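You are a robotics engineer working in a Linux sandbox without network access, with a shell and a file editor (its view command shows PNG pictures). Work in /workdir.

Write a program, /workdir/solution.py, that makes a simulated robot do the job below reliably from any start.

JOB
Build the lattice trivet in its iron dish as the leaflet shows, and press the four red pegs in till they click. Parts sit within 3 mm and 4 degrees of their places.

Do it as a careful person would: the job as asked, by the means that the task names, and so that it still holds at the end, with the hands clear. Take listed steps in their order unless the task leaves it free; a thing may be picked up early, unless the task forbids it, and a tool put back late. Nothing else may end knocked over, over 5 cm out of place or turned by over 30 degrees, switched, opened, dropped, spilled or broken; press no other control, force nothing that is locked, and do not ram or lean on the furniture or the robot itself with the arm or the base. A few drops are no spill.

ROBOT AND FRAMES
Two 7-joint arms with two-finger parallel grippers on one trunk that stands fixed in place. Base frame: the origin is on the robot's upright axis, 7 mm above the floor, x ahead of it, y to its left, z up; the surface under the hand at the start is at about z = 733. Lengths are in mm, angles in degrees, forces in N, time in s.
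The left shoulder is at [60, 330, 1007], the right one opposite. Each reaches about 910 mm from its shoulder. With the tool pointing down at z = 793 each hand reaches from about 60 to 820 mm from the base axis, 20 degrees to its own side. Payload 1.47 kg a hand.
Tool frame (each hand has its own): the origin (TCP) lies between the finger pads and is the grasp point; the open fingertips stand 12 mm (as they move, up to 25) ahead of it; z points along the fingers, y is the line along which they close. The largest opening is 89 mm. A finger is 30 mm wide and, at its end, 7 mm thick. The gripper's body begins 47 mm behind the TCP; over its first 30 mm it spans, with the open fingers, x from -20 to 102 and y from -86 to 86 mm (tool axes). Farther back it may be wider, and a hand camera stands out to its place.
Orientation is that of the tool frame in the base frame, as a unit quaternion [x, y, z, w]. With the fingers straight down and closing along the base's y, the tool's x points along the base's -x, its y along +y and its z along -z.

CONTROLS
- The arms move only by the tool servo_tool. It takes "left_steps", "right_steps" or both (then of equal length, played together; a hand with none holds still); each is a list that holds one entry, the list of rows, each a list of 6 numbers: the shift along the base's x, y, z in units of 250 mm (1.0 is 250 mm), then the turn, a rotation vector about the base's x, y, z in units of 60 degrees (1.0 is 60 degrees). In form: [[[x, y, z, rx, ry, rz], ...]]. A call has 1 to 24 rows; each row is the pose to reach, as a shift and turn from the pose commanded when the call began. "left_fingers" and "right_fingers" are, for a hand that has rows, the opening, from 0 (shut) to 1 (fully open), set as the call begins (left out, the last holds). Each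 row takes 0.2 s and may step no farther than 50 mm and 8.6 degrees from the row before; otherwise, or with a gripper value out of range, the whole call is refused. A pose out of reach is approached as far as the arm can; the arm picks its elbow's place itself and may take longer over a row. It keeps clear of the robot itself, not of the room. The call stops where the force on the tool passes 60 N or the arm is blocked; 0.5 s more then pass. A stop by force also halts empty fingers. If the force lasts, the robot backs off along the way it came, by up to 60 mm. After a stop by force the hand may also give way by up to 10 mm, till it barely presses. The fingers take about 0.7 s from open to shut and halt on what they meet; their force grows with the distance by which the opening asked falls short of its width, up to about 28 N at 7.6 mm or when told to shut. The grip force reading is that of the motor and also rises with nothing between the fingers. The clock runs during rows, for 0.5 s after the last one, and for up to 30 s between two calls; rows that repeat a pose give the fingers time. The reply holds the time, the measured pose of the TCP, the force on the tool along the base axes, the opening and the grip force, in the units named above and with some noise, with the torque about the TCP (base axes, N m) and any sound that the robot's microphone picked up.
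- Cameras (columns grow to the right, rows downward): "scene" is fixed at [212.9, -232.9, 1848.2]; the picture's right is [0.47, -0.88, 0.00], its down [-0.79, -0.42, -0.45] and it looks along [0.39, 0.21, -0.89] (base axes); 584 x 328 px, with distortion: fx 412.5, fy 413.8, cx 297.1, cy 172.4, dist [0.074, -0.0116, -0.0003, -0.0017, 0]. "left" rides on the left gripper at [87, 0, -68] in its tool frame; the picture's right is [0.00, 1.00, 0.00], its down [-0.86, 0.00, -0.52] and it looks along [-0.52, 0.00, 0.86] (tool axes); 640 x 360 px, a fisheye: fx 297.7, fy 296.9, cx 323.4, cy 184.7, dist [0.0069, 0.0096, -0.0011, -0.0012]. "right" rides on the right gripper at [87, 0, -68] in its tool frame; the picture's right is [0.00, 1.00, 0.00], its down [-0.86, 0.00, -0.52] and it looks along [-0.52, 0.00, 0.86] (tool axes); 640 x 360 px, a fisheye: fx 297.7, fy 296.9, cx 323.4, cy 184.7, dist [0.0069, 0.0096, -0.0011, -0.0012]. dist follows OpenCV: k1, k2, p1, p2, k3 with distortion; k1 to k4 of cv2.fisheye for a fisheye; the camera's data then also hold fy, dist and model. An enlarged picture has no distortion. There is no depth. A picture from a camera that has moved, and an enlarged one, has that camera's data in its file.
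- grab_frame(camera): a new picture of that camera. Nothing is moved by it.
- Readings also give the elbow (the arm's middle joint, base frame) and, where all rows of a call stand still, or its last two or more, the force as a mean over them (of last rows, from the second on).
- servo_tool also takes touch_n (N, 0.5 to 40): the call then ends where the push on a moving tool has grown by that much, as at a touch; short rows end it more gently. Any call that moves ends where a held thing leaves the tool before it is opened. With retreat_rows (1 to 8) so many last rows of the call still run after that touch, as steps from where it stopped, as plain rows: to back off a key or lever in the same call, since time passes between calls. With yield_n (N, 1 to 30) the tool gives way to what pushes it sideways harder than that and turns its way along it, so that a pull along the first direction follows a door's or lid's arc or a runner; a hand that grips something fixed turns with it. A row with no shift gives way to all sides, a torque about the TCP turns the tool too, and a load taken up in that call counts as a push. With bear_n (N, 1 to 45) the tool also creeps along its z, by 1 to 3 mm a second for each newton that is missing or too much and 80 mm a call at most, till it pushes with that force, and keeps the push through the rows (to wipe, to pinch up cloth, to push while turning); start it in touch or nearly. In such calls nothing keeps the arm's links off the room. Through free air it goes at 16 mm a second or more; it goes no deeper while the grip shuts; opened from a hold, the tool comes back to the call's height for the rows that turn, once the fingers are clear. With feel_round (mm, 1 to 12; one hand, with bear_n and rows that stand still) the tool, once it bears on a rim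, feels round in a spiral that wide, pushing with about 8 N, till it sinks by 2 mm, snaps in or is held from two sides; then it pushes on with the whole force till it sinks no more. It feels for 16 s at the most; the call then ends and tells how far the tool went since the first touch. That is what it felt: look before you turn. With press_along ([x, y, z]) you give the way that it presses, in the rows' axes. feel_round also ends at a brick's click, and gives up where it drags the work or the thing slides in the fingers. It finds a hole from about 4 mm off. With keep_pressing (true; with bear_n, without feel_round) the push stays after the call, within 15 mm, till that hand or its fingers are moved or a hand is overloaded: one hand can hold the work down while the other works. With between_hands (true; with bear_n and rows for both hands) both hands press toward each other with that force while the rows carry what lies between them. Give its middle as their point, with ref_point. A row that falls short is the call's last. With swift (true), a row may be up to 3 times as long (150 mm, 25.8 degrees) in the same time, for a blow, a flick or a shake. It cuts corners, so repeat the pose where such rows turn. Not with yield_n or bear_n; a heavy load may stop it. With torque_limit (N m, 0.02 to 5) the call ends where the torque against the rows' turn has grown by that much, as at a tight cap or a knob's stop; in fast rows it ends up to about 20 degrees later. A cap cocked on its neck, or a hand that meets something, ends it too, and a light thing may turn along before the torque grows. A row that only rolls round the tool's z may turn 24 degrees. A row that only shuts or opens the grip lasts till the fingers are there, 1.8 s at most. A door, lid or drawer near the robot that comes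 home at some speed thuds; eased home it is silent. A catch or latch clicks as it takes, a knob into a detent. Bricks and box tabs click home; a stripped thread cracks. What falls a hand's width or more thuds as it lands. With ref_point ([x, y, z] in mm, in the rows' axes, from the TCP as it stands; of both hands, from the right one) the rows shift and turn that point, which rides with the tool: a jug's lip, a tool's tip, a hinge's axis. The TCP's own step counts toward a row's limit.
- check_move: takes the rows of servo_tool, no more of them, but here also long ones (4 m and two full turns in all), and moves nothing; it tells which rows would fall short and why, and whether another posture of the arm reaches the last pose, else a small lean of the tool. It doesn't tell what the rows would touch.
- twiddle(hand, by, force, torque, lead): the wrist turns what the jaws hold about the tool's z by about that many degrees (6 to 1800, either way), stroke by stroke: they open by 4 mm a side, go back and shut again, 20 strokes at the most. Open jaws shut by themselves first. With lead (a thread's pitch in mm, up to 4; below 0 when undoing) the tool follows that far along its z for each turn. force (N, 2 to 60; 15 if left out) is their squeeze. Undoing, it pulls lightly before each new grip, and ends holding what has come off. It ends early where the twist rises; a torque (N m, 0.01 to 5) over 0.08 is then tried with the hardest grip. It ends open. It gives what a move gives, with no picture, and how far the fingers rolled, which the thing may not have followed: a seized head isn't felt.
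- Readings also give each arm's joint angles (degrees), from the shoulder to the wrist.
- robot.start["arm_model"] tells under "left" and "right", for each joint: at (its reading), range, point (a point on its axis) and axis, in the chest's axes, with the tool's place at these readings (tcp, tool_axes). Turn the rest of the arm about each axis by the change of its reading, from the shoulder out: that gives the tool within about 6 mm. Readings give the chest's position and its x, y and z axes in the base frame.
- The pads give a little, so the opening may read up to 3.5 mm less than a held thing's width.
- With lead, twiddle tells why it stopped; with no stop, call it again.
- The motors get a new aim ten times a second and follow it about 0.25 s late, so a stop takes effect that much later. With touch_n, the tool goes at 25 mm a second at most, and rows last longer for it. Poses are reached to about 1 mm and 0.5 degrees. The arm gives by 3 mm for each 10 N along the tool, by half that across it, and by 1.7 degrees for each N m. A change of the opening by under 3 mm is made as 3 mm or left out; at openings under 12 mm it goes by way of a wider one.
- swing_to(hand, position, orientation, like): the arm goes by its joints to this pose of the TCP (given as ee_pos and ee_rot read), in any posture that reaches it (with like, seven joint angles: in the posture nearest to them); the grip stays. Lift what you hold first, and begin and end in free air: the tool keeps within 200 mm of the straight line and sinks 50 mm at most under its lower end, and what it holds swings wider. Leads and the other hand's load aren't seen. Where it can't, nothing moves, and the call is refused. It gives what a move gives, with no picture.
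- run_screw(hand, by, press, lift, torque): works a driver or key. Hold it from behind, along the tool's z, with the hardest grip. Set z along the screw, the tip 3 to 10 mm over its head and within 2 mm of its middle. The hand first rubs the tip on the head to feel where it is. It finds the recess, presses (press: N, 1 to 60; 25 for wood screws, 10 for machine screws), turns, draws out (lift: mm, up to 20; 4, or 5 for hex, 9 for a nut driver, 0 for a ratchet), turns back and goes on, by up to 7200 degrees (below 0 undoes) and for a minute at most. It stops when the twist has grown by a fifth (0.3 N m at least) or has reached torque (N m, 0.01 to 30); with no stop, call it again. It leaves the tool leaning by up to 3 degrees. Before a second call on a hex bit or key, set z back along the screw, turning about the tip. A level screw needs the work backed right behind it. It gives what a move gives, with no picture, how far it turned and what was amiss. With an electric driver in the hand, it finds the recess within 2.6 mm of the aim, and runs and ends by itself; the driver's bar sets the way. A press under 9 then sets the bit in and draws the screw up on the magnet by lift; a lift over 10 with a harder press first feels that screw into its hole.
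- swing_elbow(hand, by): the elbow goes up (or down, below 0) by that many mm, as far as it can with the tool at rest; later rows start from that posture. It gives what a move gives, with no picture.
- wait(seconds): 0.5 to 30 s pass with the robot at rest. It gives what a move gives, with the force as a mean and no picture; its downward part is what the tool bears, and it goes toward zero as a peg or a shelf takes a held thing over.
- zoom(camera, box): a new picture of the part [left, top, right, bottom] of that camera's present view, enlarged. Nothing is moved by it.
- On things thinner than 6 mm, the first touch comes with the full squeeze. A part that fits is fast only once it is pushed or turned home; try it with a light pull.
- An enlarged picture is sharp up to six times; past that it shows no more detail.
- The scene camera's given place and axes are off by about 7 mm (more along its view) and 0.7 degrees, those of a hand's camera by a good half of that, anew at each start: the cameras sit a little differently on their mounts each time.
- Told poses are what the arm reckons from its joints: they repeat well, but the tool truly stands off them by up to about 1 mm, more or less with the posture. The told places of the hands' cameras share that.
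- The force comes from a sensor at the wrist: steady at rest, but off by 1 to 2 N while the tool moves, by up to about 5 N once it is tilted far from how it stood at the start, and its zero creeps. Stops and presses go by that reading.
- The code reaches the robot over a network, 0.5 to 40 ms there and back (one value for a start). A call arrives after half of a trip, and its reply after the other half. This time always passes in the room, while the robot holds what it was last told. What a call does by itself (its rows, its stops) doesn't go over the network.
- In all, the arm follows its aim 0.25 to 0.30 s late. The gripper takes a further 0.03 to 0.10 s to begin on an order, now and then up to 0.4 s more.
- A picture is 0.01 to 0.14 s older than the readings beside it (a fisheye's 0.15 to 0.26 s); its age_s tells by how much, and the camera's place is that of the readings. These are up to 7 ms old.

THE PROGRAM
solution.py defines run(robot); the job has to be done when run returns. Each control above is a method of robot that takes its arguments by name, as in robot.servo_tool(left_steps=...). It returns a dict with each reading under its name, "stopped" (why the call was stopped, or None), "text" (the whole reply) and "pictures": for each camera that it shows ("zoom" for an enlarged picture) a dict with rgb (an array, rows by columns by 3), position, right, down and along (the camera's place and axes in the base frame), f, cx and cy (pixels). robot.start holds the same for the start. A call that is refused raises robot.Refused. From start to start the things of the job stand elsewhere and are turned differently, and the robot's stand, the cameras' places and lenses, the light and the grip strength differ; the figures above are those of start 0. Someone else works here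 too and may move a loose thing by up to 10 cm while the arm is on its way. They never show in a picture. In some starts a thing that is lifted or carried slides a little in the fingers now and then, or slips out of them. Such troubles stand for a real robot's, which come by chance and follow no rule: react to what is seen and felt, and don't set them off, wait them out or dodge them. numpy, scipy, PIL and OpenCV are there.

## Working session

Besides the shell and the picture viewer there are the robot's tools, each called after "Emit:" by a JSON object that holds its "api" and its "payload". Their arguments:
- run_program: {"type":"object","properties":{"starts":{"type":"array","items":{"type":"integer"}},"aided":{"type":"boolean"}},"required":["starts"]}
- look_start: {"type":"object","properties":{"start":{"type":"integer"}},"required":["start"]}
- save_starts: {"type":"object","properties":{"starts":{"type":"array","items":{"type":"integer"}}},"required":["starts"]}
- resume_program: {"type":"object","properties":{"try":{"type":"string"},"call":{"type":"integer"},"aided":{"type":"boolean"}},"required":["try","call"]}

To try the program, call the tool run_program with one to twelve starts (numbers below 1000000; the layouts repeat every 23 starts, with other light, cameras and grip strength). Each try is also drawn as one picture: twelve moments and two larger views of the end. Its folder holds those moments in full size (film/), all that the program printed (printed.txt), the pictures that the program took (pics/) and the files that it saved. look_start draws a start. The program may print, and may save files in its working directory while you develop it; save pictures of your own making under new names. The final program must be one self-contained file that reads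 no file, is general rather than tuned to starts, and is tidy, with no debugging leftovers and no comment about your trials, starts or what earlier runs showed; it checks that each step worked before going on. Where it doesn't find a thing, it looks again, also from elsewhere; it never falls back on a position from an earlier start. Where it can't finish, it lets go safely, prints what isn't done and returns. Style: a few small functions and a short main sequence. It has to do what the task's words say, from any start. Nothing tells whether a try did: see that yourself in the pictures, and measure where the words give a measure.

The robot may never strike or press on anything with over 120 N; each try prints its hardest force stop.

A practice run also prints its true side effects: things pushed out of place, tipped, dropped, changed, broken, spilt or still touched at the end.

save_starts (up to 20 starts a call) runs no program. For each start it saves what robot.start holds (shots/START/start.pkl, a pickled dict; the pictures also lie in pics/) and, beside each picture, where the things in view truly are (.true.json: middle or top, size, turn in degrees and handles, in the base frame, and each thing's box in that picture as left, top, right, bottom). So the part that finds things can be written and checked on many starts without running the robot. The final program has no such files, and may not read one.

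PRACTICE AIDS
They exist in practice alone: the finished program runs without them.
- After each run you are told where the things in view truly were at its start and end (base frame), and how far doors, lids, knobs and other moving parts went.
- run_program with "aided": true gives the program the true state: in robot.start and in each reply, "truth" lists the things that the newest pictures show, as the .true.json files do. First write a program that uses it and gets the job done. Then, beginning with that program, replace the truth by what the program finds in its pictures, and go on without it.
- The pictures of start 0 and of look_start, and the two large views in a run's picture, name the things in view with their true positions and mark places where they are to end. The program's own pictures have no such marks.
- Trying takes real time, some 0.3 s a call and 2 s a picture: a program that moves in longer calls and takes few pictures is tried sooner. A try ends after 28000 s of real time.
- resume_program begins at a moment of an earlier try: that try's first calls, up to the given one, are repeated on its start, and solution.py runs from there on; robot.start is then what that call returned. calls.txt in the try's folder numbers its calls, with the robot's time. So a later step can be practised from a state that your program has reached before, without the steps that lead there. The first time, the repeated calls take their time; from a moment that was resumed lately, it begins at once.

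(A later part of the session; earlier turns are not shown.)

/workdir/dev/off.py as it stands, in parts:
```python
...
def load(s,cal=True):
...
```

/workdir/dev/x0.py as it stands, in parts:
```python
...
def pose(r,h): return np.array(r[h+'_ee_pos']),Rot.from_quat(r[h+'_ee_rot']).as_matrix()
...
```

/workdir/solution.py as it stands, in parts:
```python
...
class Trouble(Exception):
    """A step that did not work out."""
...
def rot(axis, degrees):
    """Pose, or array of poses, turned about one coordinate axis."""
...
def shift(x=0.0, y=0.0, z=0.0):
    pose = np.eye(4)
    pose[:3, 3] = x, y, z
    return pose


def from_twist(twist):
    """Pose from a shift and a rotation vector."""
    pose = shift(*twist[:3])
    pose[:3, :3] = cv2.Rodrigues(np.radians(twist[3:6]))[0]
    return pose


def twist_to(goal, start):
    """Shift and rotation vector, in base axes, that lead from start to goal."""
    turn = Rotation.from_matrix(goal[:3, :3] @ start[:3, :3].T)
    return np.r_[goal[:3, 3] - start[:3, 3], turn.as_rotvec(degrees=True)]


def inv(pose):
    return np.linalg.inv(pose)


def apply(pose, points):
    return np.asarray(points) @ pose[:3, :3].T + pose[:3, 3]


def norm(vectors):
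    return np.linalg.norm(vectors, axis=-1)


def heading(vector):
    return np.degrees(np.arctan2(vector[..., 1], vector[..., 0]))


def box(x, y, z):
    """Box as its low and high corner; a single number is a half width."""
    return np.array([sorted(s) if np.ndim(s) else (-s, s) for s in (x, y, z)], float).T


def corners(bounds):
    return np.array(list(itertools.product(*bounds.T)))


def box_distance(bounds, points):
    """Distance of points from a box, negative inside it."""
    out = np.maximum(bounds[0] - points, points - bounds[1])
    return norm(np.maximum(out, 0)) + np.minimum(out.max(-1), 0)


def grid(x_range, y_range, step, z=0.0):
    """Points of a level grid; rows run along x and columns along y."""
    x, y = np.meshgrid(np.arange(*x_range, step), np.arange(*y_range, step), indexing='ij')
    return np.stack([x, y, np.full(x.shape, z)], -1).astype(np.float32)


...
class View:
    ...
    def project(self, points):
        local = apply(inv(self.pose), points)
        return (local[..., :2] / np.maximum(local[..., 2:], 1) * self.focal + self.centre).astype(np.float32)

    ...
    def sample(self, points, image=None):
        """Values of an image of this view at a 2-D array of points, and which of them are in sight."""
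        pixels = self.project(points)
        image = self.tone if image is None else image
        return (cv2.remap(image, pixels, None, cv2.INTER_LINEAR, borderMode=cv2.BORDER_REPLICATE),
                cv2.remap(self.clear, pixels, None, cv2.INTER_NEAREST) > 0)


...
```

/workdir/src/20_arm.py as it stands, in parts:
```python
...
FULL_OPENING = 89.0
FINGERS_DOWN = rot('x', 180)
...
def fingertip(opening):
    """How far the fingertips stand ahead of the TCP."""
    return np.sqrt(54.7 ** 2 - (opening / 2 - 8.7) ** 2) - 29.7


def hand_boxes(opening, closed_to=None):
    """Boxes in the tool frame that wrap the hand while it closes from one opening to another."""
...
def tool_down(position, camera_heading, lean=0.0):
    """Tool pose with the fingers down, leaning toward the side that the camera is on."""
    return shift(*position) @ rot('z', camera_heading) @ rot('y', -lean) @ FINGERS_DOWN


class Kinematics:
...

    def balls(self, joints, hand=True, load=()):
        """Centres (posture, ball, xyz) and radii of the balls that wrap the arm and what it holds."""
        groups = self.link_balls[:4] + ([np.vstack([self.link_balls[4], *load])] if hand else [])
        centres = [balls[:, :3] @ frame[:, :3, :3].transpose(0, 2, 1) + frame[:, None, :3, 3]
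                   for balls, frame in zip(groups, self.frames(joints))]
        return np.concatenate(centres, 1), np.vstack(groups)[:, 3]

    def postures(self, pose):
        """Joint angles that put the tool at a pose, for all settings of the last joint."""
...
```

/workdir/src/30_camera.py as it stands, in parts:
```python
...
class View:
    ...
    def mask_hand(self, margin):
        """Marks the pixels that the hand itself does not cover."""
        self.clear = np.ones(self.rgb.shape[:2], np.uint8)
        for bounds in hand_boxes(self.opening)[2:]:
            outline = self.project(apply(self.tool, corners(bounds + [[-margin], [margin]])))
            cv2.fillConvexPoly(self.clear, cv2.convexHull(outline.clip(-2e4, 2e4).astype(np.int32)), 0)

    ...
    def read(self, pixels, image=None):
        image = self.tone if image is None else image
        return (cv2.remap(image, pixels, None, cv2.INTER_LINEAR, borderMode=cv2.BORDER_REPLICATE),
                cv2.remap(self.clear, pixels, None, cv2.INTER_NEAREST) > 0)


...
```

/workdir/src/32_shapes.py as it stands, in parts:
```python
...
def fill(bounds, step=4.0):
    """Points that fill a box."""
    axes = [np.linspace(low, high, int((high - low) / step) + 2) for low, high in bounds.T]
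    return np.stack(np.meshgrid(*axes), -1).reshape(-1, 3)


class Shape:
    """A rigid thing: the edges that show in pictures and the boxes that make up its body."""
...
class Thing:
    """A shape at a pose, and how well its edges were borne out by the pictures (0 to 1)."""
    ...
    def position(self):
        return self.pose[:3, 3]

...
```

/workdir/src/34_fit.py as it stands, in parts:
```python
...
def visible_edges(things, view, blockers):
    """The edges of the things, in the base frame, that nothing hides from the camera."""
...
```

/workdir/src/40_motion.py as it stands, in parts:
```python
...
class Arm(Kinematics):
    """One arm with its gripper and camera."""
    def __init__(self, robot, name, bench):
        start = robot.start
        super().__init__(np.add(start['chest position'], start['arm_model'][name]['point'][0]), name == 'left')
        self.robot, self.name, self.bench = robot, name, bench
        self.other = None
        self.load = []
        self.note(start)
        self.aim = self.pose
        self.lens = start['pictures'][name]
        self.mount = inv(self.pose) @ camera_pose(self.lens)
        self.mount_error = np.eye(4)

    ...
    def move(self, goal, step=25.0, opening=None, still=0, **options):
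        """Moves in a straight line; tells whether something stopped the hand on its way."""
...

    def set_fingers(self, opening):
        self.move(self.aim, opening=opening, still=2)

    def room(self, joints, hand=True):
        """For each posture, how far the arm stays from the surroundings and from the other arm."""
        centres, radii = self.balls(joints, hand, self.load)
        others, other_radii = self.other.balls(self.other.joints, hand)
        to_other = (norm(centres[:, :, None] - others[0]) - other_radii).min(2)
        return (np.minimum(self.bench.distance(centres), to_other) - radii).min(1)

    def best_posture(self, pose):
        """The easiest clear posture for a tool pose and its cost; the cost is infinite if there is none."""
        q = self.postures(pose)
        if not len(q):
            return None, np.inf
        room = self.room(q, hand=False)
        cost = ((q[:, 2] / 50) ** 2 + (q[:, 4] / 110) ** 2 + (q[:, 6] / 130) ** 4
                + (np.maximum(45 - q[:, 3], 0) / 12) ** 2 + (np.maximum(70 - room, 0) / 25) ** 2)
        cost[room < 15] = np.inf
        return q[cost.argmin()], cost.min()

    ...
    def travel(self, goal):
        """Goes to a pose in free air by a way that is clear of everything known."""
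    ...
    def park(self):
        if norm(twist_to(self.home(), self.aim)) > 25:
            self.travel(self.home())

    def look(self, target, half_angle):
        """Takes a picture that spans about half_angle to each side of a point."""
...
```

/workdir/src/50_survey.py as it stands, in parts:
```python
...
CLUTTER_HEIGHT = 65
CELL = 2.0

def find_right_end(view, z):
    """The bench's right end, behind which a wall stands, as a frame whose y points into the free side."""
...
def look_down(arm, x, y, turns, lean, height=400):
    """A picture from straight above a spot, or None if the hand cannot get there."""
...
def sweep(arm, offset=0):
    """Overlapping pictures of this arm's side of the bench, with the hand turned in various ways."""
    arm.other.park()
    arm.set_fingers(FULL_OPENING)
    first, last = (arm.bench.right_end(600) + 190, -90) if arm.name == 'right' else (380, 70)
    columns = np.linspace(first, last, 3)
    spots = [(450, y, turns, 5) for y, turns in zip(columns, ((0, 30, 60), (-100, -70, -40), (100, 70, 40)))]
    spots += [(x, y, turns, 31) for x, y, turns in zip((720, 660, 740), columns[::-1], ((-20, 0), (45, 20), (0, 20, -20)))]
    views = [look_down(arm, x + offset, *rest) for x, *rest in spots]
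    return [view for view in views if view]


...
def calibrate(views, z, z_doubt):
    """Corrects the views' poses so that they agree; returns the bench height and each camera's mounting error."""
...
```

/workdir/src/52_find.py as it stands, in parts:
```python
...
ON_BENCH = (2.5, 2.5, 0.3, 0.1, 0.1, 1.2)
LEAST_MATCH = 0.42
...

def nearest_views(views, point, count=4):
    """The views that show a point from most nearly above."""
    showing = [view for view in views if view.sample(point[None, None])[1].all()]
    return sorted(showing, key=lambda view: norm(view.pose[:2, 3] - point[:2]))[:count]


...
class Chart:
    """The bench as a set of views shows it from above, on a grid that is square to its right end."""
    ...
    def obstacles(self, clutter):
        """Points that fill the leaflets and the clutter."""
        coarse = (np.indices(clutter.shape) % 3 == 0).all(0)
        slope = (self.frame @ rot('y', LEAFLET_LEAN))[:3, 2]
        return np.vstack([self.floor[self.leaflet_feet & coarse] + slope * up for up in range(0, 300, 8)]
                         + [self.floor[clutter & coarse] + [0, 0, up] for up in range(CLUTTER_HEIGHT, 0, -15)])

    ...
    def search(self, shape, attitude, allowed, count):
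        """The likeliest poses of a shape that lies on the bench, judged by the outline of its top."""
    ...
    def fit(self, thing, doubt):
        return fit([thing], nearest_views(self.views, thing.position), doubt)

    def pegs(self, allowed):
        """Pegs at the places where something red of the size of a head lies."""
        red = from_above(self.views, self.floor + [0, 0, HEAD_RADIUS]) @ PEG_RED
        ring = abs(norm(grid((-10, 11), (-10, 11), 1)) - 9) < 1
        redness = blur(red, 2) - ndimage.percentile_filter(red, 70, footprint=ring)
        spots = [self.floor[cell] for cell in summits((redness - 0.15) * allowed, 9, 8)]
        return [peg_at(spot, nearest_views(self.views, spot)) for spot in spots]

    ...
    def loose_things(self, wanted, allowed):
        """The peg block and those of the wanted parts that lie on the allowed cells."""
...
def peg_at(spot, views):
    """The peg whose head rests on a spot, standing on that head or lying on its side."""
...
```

View /workdir/pics/o.png

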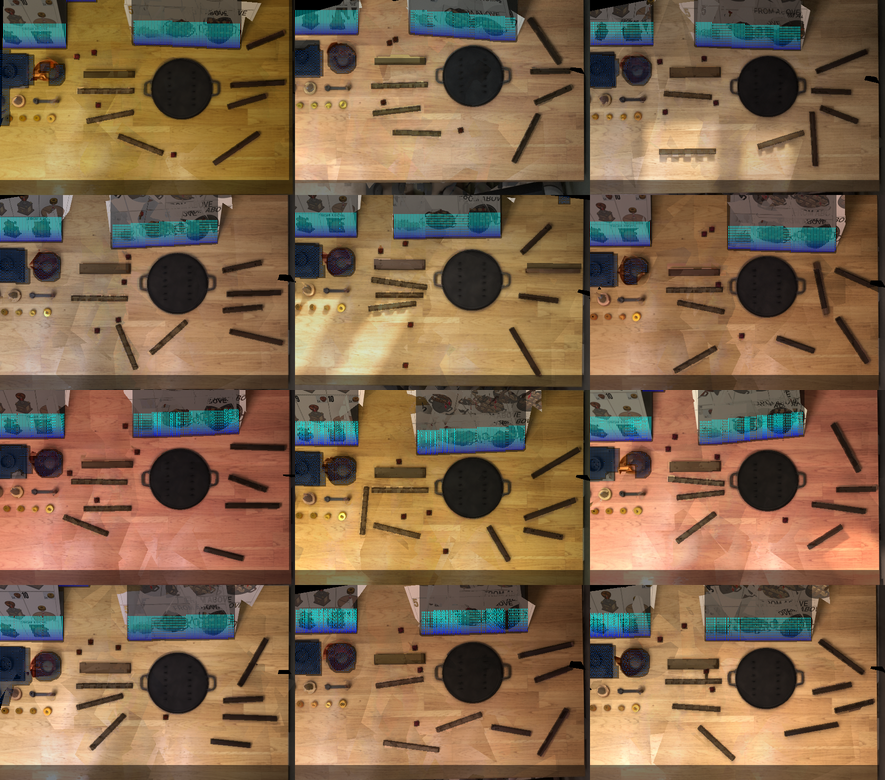

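```bash
cd /workdir && python - <<'E'
p='src/52_find.py';s=open(p).read()
s=s.replace('''def nearest_views(views, point, count=4):
    """The views that show a point from most nearly above."""
    showing = [view for view in views if view.sample(point[None, None])[1].all()]
    return sorted(showing, key=lambda view: norm(view.pose[:2, 3] - point[:2]))[:count]
''','''def nearest_views(views, points):
    """The four views that show most of these points from most nearly above."""
    showing = [view for view in views if view.sample(points[None])[1].mean() > 0.6]
    return sorted(showing, key=lambda view: norm(view.pose[:2, 3] - points.mean(0)[:2]))[:4]
''').replace("nearest_views(self.views, thing.position)","nearest_views(self.views, thing.points())").replace("nearest_views(self.views, spot)","nearest_views(self.views, spot[None])")
open(p,'w').write(s)
p='src/50_survey.py';s=open(p).read()
s=s.replace("arm.set_fingers(FULL_OPENING)","arm.set_fingers(0)")
s=s.replace('''    views = [look_down(arm, x + offset, *rest) for x, *rest in spots]
''','''    spots += [(590, first, (-60, -40, -20, 0), 20)]
    views = [look_down(arm, x + offset, *rest) for x, *rest in spots]
''')
open(p,'w').write(s)
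p='src/40_motion.py';s=open(p).read()
s=s.replace('''        self.load = []
''','''        self.held, self.grip = None, None
''')
a=s.index("    def room(");b=s.index("        cost = ((q[:, 2]")
s=s[:a]+'''    def load(self):
        """The held part in the base frame."""
        return Thing(self.held.shape, self.pose @ self.held.pose)

    def room(self, joints, other_joints=None):
        """For each posture, how far the arm stays from the surroundings and from the other arm."""
        centres, radii = self.balls(joints, held=self.held)
        others, other_radii = self.other.balls(self.other.joints if other_joints is None else other_joints)
        to_other = (norm(centres[:, :, None] - others[0]) - other_radii).min(2)
        return (np.minimum(self.bench.distance(centres), to_other) - radii).min(1)

    def best_posture(self, pose):
        """The easiest clear posture for a tool pose and its cost; the cost is infinite if there is none."""
        q = self.postures(pose)
        if not len(q):
            return None, np.inf
        centres, radii = self.balls(q, hand=False)
        room = (self.bench.distance(centres) - radii).min(1)
'''+s[b:]
s=s.replace('''    def set_fingers(''','''    def rise(self, height):
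        self.move(shift(z=height) @ self.aim, step=10)

    def set_fingers(''')
open(p,'w').write(s)
p='src/20_arm.py';s=open(p).read()
s=s.replace("def balls(self, joints, hand=True, load=()):","def balls(self, joints, hand=True, held=None):").replace('''        groups = self.link_balls[:4]''','''        load = [np.c_[apply(held.pose, held.shape.balls[:, :3]), held.shape.balls[:, 3]]] if held else []
        groups = self.link_balls[:4]''')
open(p,'w').write(s)
E
cat > src/54_bench.py <<'E'
# ---------------------------------------------------------------- what stands where

class Bench:
    """What is known of the bench top and of everything on it."""

    def __init__(self):
        self.z, self.z_doubt = ROUGH_BENCH_HEIGHT, 20.0
        self.wall = shift(y=-800)
        self.fixtures = cKDTree(np.empty((0, 3)))
        self.dish, self.loose, self.built = None, [], set()

    def right_end(self, x):
        return self.wall[1, 3] + (x - self.wall[0, 3]) * self.wall[1, 0] / self.wall[0, 0]

    def distance(self, points):
        """How far points are from the wall, from tall things and from the layer in which the parts lie."""
        tall = self.fixtures.query(points, eps=0.1, distance_upper_bound=140)[0]
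        return np.min([apply(inv(self.wall), points)[..., 1], points[..., 2] - self.z - 30, tall], 0)

    def lattice(self, frame=None):
        """The parts that are in their places."""
        frame = self.dish.pose if frame is None else frame
        return [Thing(shape, frame @ place) for step, (shape, place) in enumerate(LEAFLET) if step in self.built]

    def points(self, without=None):
        things = [thing for thing in (self.dish, *self.lattice(), *self.loose) if thing is not without]
        return np.vstack([thing.points() for thing in things] + [self.fixtures.data])

    def free_spots(self):
        """Spots between the arms, the roomiest first."""
        spots = grid((400, 560), (-250, 250), 20, self.z).reshape(-1, 3).astype(float)
        room = cKDTree(self.points()[:, :2]).query(spots[:, :2])[0]
        return spots[np.argsort(0.1 * abs(spots[:, 1]) - np.minimum(room, 130))]

    def take_stock(self, views):
        chart = Chart(views, self.wall, self.z)
        self.dish = chart.search(DISH, np.eye(4), chart.open, 1)[0]
        if self.dish.match < 0.3:
            raise Trouble('the dish is not to be seen')
        clutter = chart.clutter(self.dish)
        self.fixtures = cKDTree(chart.obstacles(clutter))
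        wanted = [BLOCK] + [shape for step, (shape, _) in enumerate(LEAFLET) if step not in self.built]
        allowed = chart.open & ~ndimage.maximum_filter(clutter, 7) & (norm(chart.floor - self.dish.position) > 122)
        self.loose = chart.loose_things(wanted, allowed)


def feel_bench_height(arm):
    """Touches a free spot of the bench with the shut fingers."""
    bench, spot = arm.bench, arm.bench.free_spots()[0]
    touching = tool_down(spot + [0, 0, fingertip(0)], heading(spot - arm.shoulder))
    arm.travel(shift(z=HOVER) @ touching)
    arm.move(shift(z=-10) @ touching, step=3, touch_n=3)
    height = arm.pose[2, 3] - fingertip(0)
    arm.rise(HOVER)
    if abs(height - bench.z) > 8:
        raise Trouble('the bench is not as high as it looks')
    bench.z, bench.z_doubt = height, 0.3


def survey(arms, bench, offset):
    """Looks over the whole bench with both hand cameras and finds everything on it."""
    def interpret():
        bench.z, errors = calibrate(views, bench.z, bench.z_doubt)
        for arm in arms:
            arm.mount_error = errors[arm.name]
        for view in views:
            view.mask_hand(2)
        bench.take_stock(views)

    left, right = arms
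    if bench.dish is None:
        bench.wall = find_right_end(right.look(apply(right.pose @ right.mount, [0, -20, 100]), 56), bench.z)
    views = sweep(right, offset) + sweep(left, offset)
    if bench.z_doubt > 1:
        interpret()
        feel_bench_height(left)
    interpret()


E
cat > src/60_plan.py <<'E'
# ---------------------------------------------------------------- choosing grips

PLAY = 11.0
LOOK_OPENING = 40.0


@dataclass(eq=False)
class Grip:
    """Where the tool stands in a part's frame, how wide the part is there, and how awkward that is."""
    pose: np.ndarray
    width: float
    cost: float


@dataclass(eq=False)
class Reach:
    """An arm that applies a grip with its tool at a pose; without one the cost is infinite."""
    cost: float = np.inf
    arm: Arm = None
    grip: Grip = None
    tool: np.ndarray = None

    def __lt__(self, other):
        return self.cost < other.cost

    def __bool__(self):
        return bool(self.cost < np.inf)


def pinch(lean, depth):
    """Tool pose whose fingers reach so deep along z, about the z axis, while leaning about y."""
    side = -1 if lean < 0 else 1
    corner = np.interp(abs(lean), (0, 10, 20, 30, 45, 60, 90), (-16, -14, -10, -6, 0, 4, 5))
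    return shift(side * corner, 0, depth) @ rot('y', lean) @ shift(side * 16, 0, -fingertip(16))


def both_ways(*values):
    return sorted({sign * value for value in values for sign in (1, -1)}, key=abs)


def grips_of(shape):
    """The ways to hold a part, the best first."""
    if shape is PEG:
        ends = ((shift(z=-STEM_LENGTH), 14, 2 * STEM_RADIUS), (shift(z=HEAD_HEIGHT) @ FINGERS_DOWN, 10, 2 * HEAD_RADIUS))
        grips = [Grip(end @ pinch(lean, depth), width, abs(lean) / 40)
                 for end, depth, width in ends for lean in both_ways(0, 10, 20, 30, 45, 55, 65, 77, 90)]
    else:
        faces = zip(rot('x', [0, 90, 180, 270]), (SLAT_HEIGHT, SLAT_WIDTH) * 2, (SLAT_WIDTH, SLAT_HEIGHT) * 2)
        offsets = [x for x in both_ways(0, 26, 48, 64, 80, 92) if abs(x) < shape.length / 2 - 10]
        grips = [Grip(face @ shift(x, 0, -height / 2) @ pinch(lean, depth), width,
                      (x / 40) ** 2 + abs(lean) / 15 + (14 - depth) / 3)
                 for face, height, width in faces for x in offsets
                 for lean in both_ways(0, 10, 20, 30, 45) for depth in (14, 9)]
    return sorted(grips, key=lambda grip: grip.cost)


def likenesses(shape):
    """The turns that leave a part as it is."""
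    return rot('z', np.arange(0, 360, 15 if shape is PEG else 180))


def hand_gap(tool, boxes, points):
    local = apply(inv(tool), points)
    local = local[box_distance(box((-60, 117), 90, (-200, 25)), local) < 10]
    return min(box_distance(bounds, local).min(initial=10) for bounds in boxes)


def try_reach(arm, grip, tool, points):
    """Rates coming down to a tool pose among these points, and opening or closing the fingers there."""
    if tool[2, 2] > -0.4 or abs(tool[2, 1]) > 0.45:
        return Reach()
    boxes = hand_boxes(grip.width + PLAY, grip.width)
    if min(apply(tool, corners(bounds))[:, 2].min() for bounds in boxes) < arm.bench.z + 1.5:
        return Reach()
    joints, hover_cost = arm.best_posture(shift(z=HOVER) @ tool)
    if hover_cost == np.inf:
        return Reach()
    gap = hand_gap(tool, boxes, points)
    centres, radii = arm.balls(joints)
    if gap < 1 or (arm.bench.distance(centres) - radii).min() < 0:
        return Reach()
    return Reach(grip.cost + max(hover_cost, arm.best_posture(tool)[1]) + (10 - gap) ** 2 / 25, arm, grip, tool)


def reach_to_take(arm, grip, part, points):
    """The best way to take a part with a grip; a slat far away may be taken askew, as it rights itself in the jaws."""
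    best = Reach()
    for skew in both_ways(0) if part.shape is PEG else both_ways(0, 12, 24):
        if best.cost > grip.cost + abs(skew) / 3:
            for turn in likenesses(part.shape):
                reach = try_reach(arm, grip, part.pose @ turn @ rot('x', skew) @ grip.pose, points)
                reach.cost += abs(skew) / 3
                best = min(best, reach)
    return best


def reach_to_put(arm, grip, shape, goal, points):
    """The best way to bring a part to a pose with a grip; the last few millimetres it may sink by itself."""
    return min(try_reach(arm, grip, shift(z=3) @ goal @ turn @ grip.pose, points) for turn in likenesses(shape))


def cheapest(grips, rate):
    """The best reach that rate gives for any of the grips, which come sorted by cost."""
    best = Reach()
    for grip in grips:
        if grip.cost + 1.5 < best.cost:
            best = min(best, rate(grip))
    return best


def plan_direct(arm, part, goal):
    """How this arm can take a part so that it can also put it at the goal."""
    def rate(grip):
        put = reach_to_put(arm, grip, part.shape, goal, points)
        take = reach_to_take(arm, grip, part, points) if put else Reach()
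        take.cost += put.cost - grip.cost
        return take

    points = arm.bench.points(without=part)
    return cheapest(grips_of(part.shape), rate)


def plan_taking(arm, part):
    points = arm.bench.points(without=part)
    return cheapest(grips_of(part.shape), lambda grip: reach_to_take(arm, grip, part, points))


def plan_putting(arm, shape, goal):
    points = arm.bench.points()
    return cheapest(grips_of(shape), lambda grip: reach_to_put(arm, grip, shape, goal, points))


def meeting_poses(giver, across):
    """Poses of the giver's tool over a free spot, with the taker's tool at the pose across from it."""
    toward = across[:3, 2] - [0, 0, 1]
    aligned = from_twist(np.r_[0, 0, 0, Rotation.align_vectors([[0, giver.shoulder[1], 0]], [toward])[0].as_rotvec(True)])
    for height, yaw, roll in itertools.product((110, 160, 230), (0, -25, 25), range(0, 360, 30)):
        centre = shift(*giver.bench.free_spots()[0] + [0, 0, height]) @ rot('z', yaw) @ rot('y', roll)
        yield height / 60, centre @ aligned @ shift(z=-fingertip(0))


def plan_meeting(giver, goal):
    """Where the giver should hold its part out, and the grip with which the other hand can take and place it."""
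    taker, shape, points = giver.other, giver.held.shape, giver.bench.points()
    giver_hand = np.vstack([fill(bounds, 5) for bounds in hand_boxes(giver.grip.width + PLAY, giver.grip.width)])

    def rate(grip):
        boxes, best = hand_boxes(grip.width + PLAY, grip.width), Reach()
        put = reach_to_put(taker, grip, shape, goal, points)
        for across in giver.held.pose @ likenesses(shape)[::6 if shape is PEG else 1] @ grip.pose:
            if put and hand_gap(across, boxes, giver_hand) > 2:
                for cost, tool in meeting_poses(giver, across):
                    cost += put.cost + abs(across[1, 1]) + meeting_cost(giver, tool, tool @ across, best.cost - cost)
                    best = min(best, Reach(cost, taker, Grip(inv(giver.held.pose) @ across, grip.width, 0), tool))
        return best

    return cheapest(grips_of(shape), rate)


def meeting_cost(giver, giver_tool, taker_tool, limit):
    taker = giver.other
    giver_joints, giver_cost = giver.best_posture(giver_tool)
    if giver_cost >= limit:
        return np.inf
    taker_joints, taker_cost = taker.best_posture(taker_tool @ shift(z=-HOVER))
    if giver_cost + taker_cost >= limit or min(giver.room(giver_joints, taker_joints), taker.room(taker_joints, giver_joints)) < 5:
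        return np.inf
    return giver_cost + max(taker_cost, taker.best_posture(taker_tool)[1])


E
cat > src/70_handle.py <<'E'
# ---------------------------------------------------------------- handling the parts

def look_at_part(arm, part):
    """The part as it lies under the hovering hand."""
    view = arm.look(part.position, 20 if part.shape is PEG else 45)
    if part.shape is PEG:
        head = apply(part.pose, [0, 0, HEAD_HEIGHT / 2])
        seen = peg_at(np.r_[head[:2], arm.bench.z], [view])
    else:
        seen = fit([part], [view], ON_BENCH)
    if seen.match < LEAST_MATCH:
        raise Trouble(f'the {part.shape.name} is no longer where it was')
    return seen


def close_on(arm, shape, grip):
    arm.set_fingers(0)
    arm.held, arm.grip = Thing(shape, inv(grip.pose)), grip
    check_hold(arm)


def check_hold(arm):
    if not -5 < arm.opening - arm.grip.width < 2.5:
        raise Trouble(f'the {arm.name} hand has no proper hold of the {arm.held.shape.name}')


def release(arm):
    arm.set_fingers(arm.grip.width + PLAY)
    arm.held = None


def take(part, plan):
    """Picks a part up with the reach that plan gives for it, after a last look from just above."""
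    reach = plan(part)
    arm = reach.arm
    arm.other.park()
    arm.set_fingers(LOOK_OPENING)
    for _ in range(3):
        arm.travel(shift(z=HOVER) @ reach.tool)
        seen = look_at_part(arm, part)
        arm.bench.loose[arm.bench.loose.index(part)] = seen
        tool = seen.pose @ inv(part.pose) @ reach.tool
        if abs(part.pose[2, 2]) > 0.9 and part.shape is PEG:
            tool = shift(*seen.position - part.position) @ reach.tool
        if norm(seen.position - part.position) < 4 and norm(twist_to(tool, reach.tool)) < 10:
            break
        part, reach = seen, plan(seen)
        if not reach:
            raise Trouble(f'the {part.shape.name} cannot be reached any more')
    arm.set_fingers(reach.grip.width + PLAY)
    arm.move(shift(z=30) @ tool, touch_n=4)
    if arm.move(tool, touch_n=4) and arm.pose[2, 3] > tool[2, 3] + 3:
        raise Trouble(f'the fingers met something above the {part.shape.name}')
    close_on(arm, part.shape, reach.grip)
    arm.bench.loose.remove(seen)
    arm.rise(HOVER)
    check_hold(arm)
    return arm


def look_in_hand(arm):
    """Finds out how the held part sits between the fingers."""
    view = arm.look(arm.load().position, 20 if arm.held.shape is PEG else 50)
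    check_hold(arm)
    seen = fit([arm.load()], [view], (2, 0.7, 1, 0.3, 3, 0.3), arm.pose)
    if seen.match < 0.3:
        raise Trouble(f'the {seen.shape.name} has shifted in the fingers')
    arm.held = Thing(seen.shape, inv(arm.pose) @ seen.pose)


def hand_over(giver, goal):
    """Passes the held part to the other hand, which takes it so that it can put it at the goal."""
    taker = giver.other
    look_in_hand(giver)
    meeting = plan_meeting(giver, goal)
    if not meeting:
        raise Trouble(f'the hands find no way to pass the {giver.held.shape.name}')
    giver.travel(meeting.tool)
    look_in_hand(giver)
    part, grip = giver.load(), meeting.grip
    taker.set_fingers(LOOK_OPENING)
    taker.travel(part.pose @ grip.pose @ shift(z=-HOVER))
    giver_hand = Thing(Shape('hand', None, hand_boxes(giver.grip.width)), giver.pose)
    view = taker.look(part.position, 20 if part.shape is PEG else 45)
    part = fit([part], [view], (1, 1, 1, 1, 1, 1), blockers=[giver_hand])
    taker.set_fingers(grip.width + PLAY)
    if taker.move(part.pose @ grip.pose, touch_n=4):
        raise Trouble('the hands touched while passing a part')
    close_on(taker, part.shape, grip)
    release(giver)
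    giver.move(giver.aim @ shift(z=-HOVER), step=10)
    giver.park()
    return taker


def look_at_dish(arm):
    """Finds the dish anew from just above it; returns the frame of the lattice in it."""
    bench, blockers = arm.bench, [arm.load()] if arm.held else []
    view = arm.look(apply(arm.pose, [0, 0, 90]), 50)
    dish = fit([bench.dish] + bench.lattice(), [view], (2, 2, 0.7, 0.15, 0.15, 0.7), blockers=blockers)
    if dish.match < 0.3:
        raise Trouble('the dish is no longer where it was')
    bench.dish = dish
    if not bench.built:
        return dish.pose
    parts = bench.lattice()
    first = fit(parts, [view], (1, 0.3, 0.05, 0.02, 0.02, 0.2), dish.pose, blockers)
    return first.pose @ inv(parts[0].pose) @ dish.pose


def lower_into(arm, seat):
    """Lowers the held part until it sits; where it lands on an edge, tries a little to each side."""
    for x, y in ((0, 0), (1.5, 0), (-1.5, 0), (0, 1.5), (0, -1.5), (3, 0), (-3, 0)):
        aside = shift(*(seat[:2, :2] @ [x, y])) @ seat
        arm.move(shift(z=min(arm.aim[2, 3] - seat[2, 3], 26)) @ aside, touch_n=4)
        arm.move(shift(z=-2) @ aside, step=2, touch_n=4)
        if arm.pose[2, 3] < seat[2, 3] + 7:
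            return
        arm.rise(4)
    raise Trouble(f'the {arm.held.shape.name} does not go into its place')


def put_in_place(arm, step):
    """Carries the held part to the dish and lets it go in its place."""
    bench, (shape, place) = arm.bench, LEAFLET[step]
    reach = reach_to_put(arm, arm.grip, shape, bench.dish.pose @ place, bench.points())
    if not reach:
        raise Trouble(f'the place of the {shape.name} is out of reach')
    place = inv(bench.dish.pose) @ shift(z=-3) @ reach.tool @ inv(arm.grip.pose)
    arm.travel(shift(z=HOVER) @ reach.tool)
    look_in_hand(arm)
    lower_into(arm, look_at_dish(arm) @ place @ inv(arm.held.pose))
    release(arm)
    arm.rise(HOVER)
    bench.built.add(step)


def press_peg(arms, bench, step):
    """Presses a peg with the shut fingers, harder and harder, until it clicks."""
    top = LEAFLET[step][1] @ shift(z=HEAD_HEIGHT) @ FINGERS_DOWN
    tips = [Grip(rot('y', lean) @ shift(np.sign(lean) * 15, 0, -fingertip(0)), 0, abs(lean) / 10) for lean in both_ways(0, 10, 20, 30, 45)]
    reach = min(cheapest(tips, lambda tip: reach_to_put(arm, tip, PEG, bench.dish.pose @ top, bench.points())) for arm in arms)
    arm, top = reach.arm, inv(bench.dish.pose) @ shift(z=-3) @ reach.tool
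    arm.other.park()
    arm.travel(shift(z=HOVER) @ reach.tool)
    arm.set_fingers(0)
    home = look_at_dish(arm) @ top
    arm.move(shift(z=25) @ home, touch_n=4)
    arm.move(shift(z=-3) @ home, step=3, touch_n=3)
    for force in (10, 20, 30, 45):
        arm.move(arm.aim, still=10, bear_n=force, press_along=[0, 0, -1])
        print('PRESS', force, arm.pose[2, 3] - home[2, 3], arm.reply['text'])
        if 'click' in arm.reply['text']:
            break
    arm.rise(HOVER)


def fetch(arms, bench, step):
    """Gets the part for a step into a hand that can put it in its place; returns that arm."""
    shape, goal = LEAFLET[step][0], bench.dish.pose @ LEAFLET[step][1]
    parts = [part for part in bench.loose if part.shape is shape]
    if not parts:
        raise Trouble(f'no {shape.name} is to be seen')
    choices = {(arm, part): plan_direct(arm, part, goal).cost for arm in arms for part in parts}
    arm, part = min(choices, key=choices.get)
    if choices[arm, part] < np.inf:
        return take(part, lambda seen: plan_direct(arm, seen, goal))
    puts = {arm: plan_putting(arm, shape, goal).cost for arm in arms}
    choices = {(arm, part): plan_taking(arm, part).cost + min(puts[arm.other], 100) for arm in arms for part in parts}
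    arm, part = min(choices, key=choices.get)
    if choices[arm, part] == np.inf:
        raise Trouble(f'no hand can get hold of a {shape.name}')
    take(part, lambda seen: plan_taking(arm, seen))
    return hand_over(arm, goal)


E
sed -i 's/^CELL = 2.0/CELL = 2.0\nROUGH_BENCH_HEIGHT = 738.0\nHOVER = 50.0/' src/50_survey.py
cat > src/90_main.py <<'E'
# ---------------------------------------------------------------- the job

def run(robot):
    bench = Bench()
    arms = left, right = Arm(robot, 'left', bench), Arm(robot, 'right', bench)
    left.other, right.other = right, left
    survey(arms, bench, 0)
    for step, (shape, _) in enumerate(LEAFLET):
        put_in_place(fetch(arms, bench, step), step)
        if shape is PEG:
            press_peg(arms, bench, step)
    for arm in arms:
        arm.park()
E
cat > dev/debug.py <<'E'


# ================= dev wrapper
import sys, pickle, time, traceback, warnings
np.set_printoptions(precision=2, suppress=True, linewidth=200)
_run = run
_S = dict(n=0, t=0, truth=[], pic=0, quiet=0, sv=0)
def _p(*a): print(f'[{_S["n"]} t{_S["t"]:.0f}]', *a, file=_S['log'])
class _Robot:
    def __init__(s, r): s.r = r; s.start = r.start; s.Refused = r.Refused
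    def __getattr__(s, k):
        f = getattr(s.r, k)
        def g(**kw):
            _S['n'] += 1
            try: r = f(**kw)
            except s.Refused as e:
                _p('REFUSED', k, e); raise
            _S['t'] = r.get('time', _S['t'])
            if 'truth' in r and k == 'zoom': _S['truth'] = r['truth']; _S.setdefault('all', []).extend(r['truth'])
            if k in ('servo_tool', 'swing_to'):
                h = kw.get('hand') or ('left' if 'left_steps' in kw else 'right')
                o = {a: (round(b * 89) if 'fingers' in a else b) for a, b in kw.items() if a not in ('hand', 'position', 'orientation', 'like') and 'steps' not in a}
                _p('   ', k[:5], h[0], o or '', np.array(r[h + '_ee_pos']), 'F', np.array(r[h + '_ft_force']), 'w', r[h + '_grip_width'],
                   np.round(r[h + '_joint angles']).astype(int) if k == 'swing_to' else '', (r['stopped'] or '')[:70])
            snd = [l for l in r['text'].splitlines() if any(w in l.lower() for w in ('sound', 'click', 'thud', 'heard'))]
            if snd: _p('SOUND', snd)
            return r
        return g
def _err(t):
    c = [o for o in _S['truth'] if o['name'].endswith(t.shape.name)]
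    if not c: return ''
    p = apply(t.pose, [0, 0, -3.75]) if t.shape is PEG else apply(t.pose, [0, 0, 8.5]) if t.shape is DISH else t.position
    o = min(c, key=lambda o: norm(np.array(o['centre']) - p))
    return np.r_[p - o['centre'], (heading(t.pose[:3, 0]) - o['yaw'] + 90) % 180 - 90].round(1)
def _draw(view, things, blockers=()):
    im = view.rgb.copy(); im[view.clear == 0] //= 2
    for a, b in view.project(visible_edges(things, view, blockers)) * 16:
        cv2.line(im, tuple(map(int, a)), tuple(map(int, b)), (0, 255, 255), 1, cv2.LINE_AA, 4)
    return im
_fit = fit
def fit(things, views, doubt, axes=np.eye(4), blockers=(), **k):
    r = _fit(things, views, doubt, axes, blockers, **k)
    if not _S['quiet']:
        m = r.pose @ inv(things[0].pose); tw = twist_to(r.pose, things[0].pose)
        _S['pic'] += 1
        _p('  fit', _S['pic'], sys._getframe(1).f_code.co_name, r.shape.name, len(things), f'm={r.match:.2f}', np.r_[tw[:3] @ axes[:3, :3], tw[3:] @ axes[:3, :3]].round(1), 'err', _err(r))
        try: cv2.imwrite(f'fit{_S["pic"]:03d}.jpg', _draw(views[0], [Thing(t.shape, m @ t.pose) for t in things], blockers)[..., ::-1])
        except Exception as e: _p('nodraw', e)
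    return r
def _wrap(name, quiet=False, after=None, owner=None):
    f = getattr(owner, name) if owner else globals().get(name)
    if f is None: return
    def g(*a, **k):
        t = time.process_time(); _S['quiet'] += quiet
        if not quiet and not after: _p('>>', name, [x for x in a if isinstance(x, int)])
        try: r = f(*a, **k)
        finally: _S['quiet'] -= quiet
        if after and not _S['quiet']: after(r, a, time.process_time() - t)
        return r
    setattr(owner, name, g) if owner else globals().__setitem__(name, g)
def _stock(r, a, t):
    b = a[0]; _S['truth'] = _S.get('all', [])[::-1]
    _p('stock z', round(b.z, 2), 'built', sorted(b.built), f'{t:.0f}s')
    for x in [b.dish] + b.loose: _p('     ', x.shape.name, x.position.round(), round(heading(x.pose[:3, 0])), x.pose[2, :3].round(1), f'm={x.match:.2f}', _err(x))
    _S['sv'] += 1
    if b.z_doubt < 1: pickle.dump(dict(views=[{k: v for k, v in w.__dict__.items() if k != 'tone'} for w in a[1]], truth=_S.pop('all', []), wall=b.wall, z=b.z, built=set(b.built)), open(f'survey{_S["sv"]}.pkl', 'wb'))
def _reach(name):
    def f(r, a, t): _p('  plan', name, a[0].name, f'{r.cost:.1f} {t:.1f}s', (r.tool[:3, 3].round(), r.tool[:3, 2].round(2), r.grip.pose[:3, 3].round(), r.grip.width) if r else '')
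    return f
def _peg(r, a, t):
    _S['pic'] += 1; _p('  peg_at', _S['pic'], f'm={r.match:.2f}', r.position, r.pose[:3, 2], _err(r)); cv2.imwrite(f'fit{_S["pic"]:03d}.jpg', _draw(a[1][0], [r])[..., ::-1])
_wrap('take_stock', True, _stock, Bench); _wrap('peg_at', True, _peg)
for _n in ('plan_direct', 'plan_taking', 'plan_putting', 'plan_meeting'): _wrap(_n, True, _reach(_n))
for _n in ('survey', 'fetch', 'take', 'hand_over', 'put_in_place', 'press_peg', 'press_home', 'set_down', 'let_go', 'inspect'): _wrap(_n)
_T = Trouble.__init__
def _ti(s, *a): _T(s, *a); _p('TROUBLE', *a)
Trouble.__init__ = _ti
def run(robot):
    _S['log'] = open('log.txt', 'w', buffering=1)
    out = sys.stdout; sys.stdout = _S['log']
    try: _run(_Robot(robot))
    except Exception: traceback.print_exc(file=_S['log']); print(traceback.format_exc()[-300:], file=out)
    sys.stdout = out
    _p('END cpu', round(time.process_time()))
    print(*[l[:110] for l in open('log.txt') if 'TROUBLE' in l or 'done' in l or 'END' in l][-6:], sep='')
E
cat > build.sh <<'E'
cd /workdir; if [ "$1" = final ]; then cat src/*.py > solution.py; else cat src/*.py dev/debug.py $@ > solution.py; fi; python -c "import solution"
E
bash build.sh; wc -l solution.py
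```

```text
1353 solution.py
```

Emit:
{"api": "run_program", "payload": {"starts": [3], "aided": true}}

```text
start 3: the program ran to its end; ended at 310 s after 179 calls; force stops 0; side effects: none; picture: runs/009_start3/film.png
truly, at the start (base frame, mm): short maple slat middle [417.0, 64.0, 746.0], turned 18.0 degrees; long maple slat middle [620.0, 158.0, 746.0], turned -95.0 degrees; short maple slat middle [443.0, -105.0, 746.0], turned 127.0 degrees; short walnut slat middle [702.0, -420.0, 746.0], turned 97.0 degrees; long walnut slat middle [416.0, -454.0, 746.0], turned -107.0 degrees; long walnut slat middle [591.0, -459.0, 746.0], turned -93.0 degrees; short walnut slat middle [533.0, -409.0, 746.0], turned -89.0 degrees; red peg middle [677.0, 54.0, 751.0], turned 72.0 degrees; red peg middle [492.0, 178.0, 751.0], turned -143.0 degrees; red peg middle [528.0, 90.0, 751.0], turned -169.0 degrees; red peg middle [775.0, 29.0, 751.0], turned 20.0 degrees; peg block middle [737.0, 127.0, 747.0], turned -94.0 degrees; trivet dish middle [654.0, -158.0, 745.0], turned -94.0 degrees; setting wheel middle [582.0, 370.0, 741.0], turned -94.0 degrees; mill crank middle [649.0, 381.0, 753.0], turned -94.0 degrees; thumb nut middle [584.0, 427.0, 743.0], turned -94.0 degrees
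truly, at the end (base frame, mm): short maple slat middle [603.0, -152.0, 753.0], turned 86.0 degrees; long maple slat middle [655.0, -156.0, 753.0], turned -94.0 degrees; short maple slat middle [706.0, -160.0, 753.0], turned -94.0 degrees; short walnut slat middle [650.0, -227.0, 753.0], turned 176.0 degrees; long walnut slat middle [656.0, -132.0, 753.0], turned 176.0 degrees; long walnut slat middle [653.0, -180.0, 753.0], turned -4.0 degrees; short walnut slat middle [630.0, -320.0, 746.0], turned -22.0 degrees; red peg middle [677.0, 54.0, 751.0], turned 72.0 degrees; red peg middle [492.0, 178.0, 751.0], turned -143.0 degrees; red peg middle [528.0, 90.0, 751.0], turned -169.0 degrees; red peg middle [775.0, 29.0, 751.0], turned 20.0 degrees; trivet dish middle [654.0, -158.0, 745.0], turned -94.0 degrees; leaflet middle [908.0, -121.0, 869.0], turned -91.0 degrees; thumb nut middle [589.0, 482.0, 743.0], turned -94.0 degrees; thumb nut middle [584.0, 427.0, 743.0], turned -94.0 degrees; thumb nut middle [593.0, 538.0, 743.0], turned -94.0 degrees
 joints)
    ~~~~~~~~~~^^^^^^^^^^^^^^
  File "solution.py", line 535, in swing
    raise Trouble(f'the {self.name} arm was stopped: {self.reply["stopped"]}')
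<run_path>.Trouble: the right arm was stopped: stopped (right hand): the held thing left the tool; the commanded pose is now the measured one

[179 t310] TROUBLE the right arm was stopped: stopped (right hand): the held thing left the tool; the commande[179 t310] END cpu 51
```

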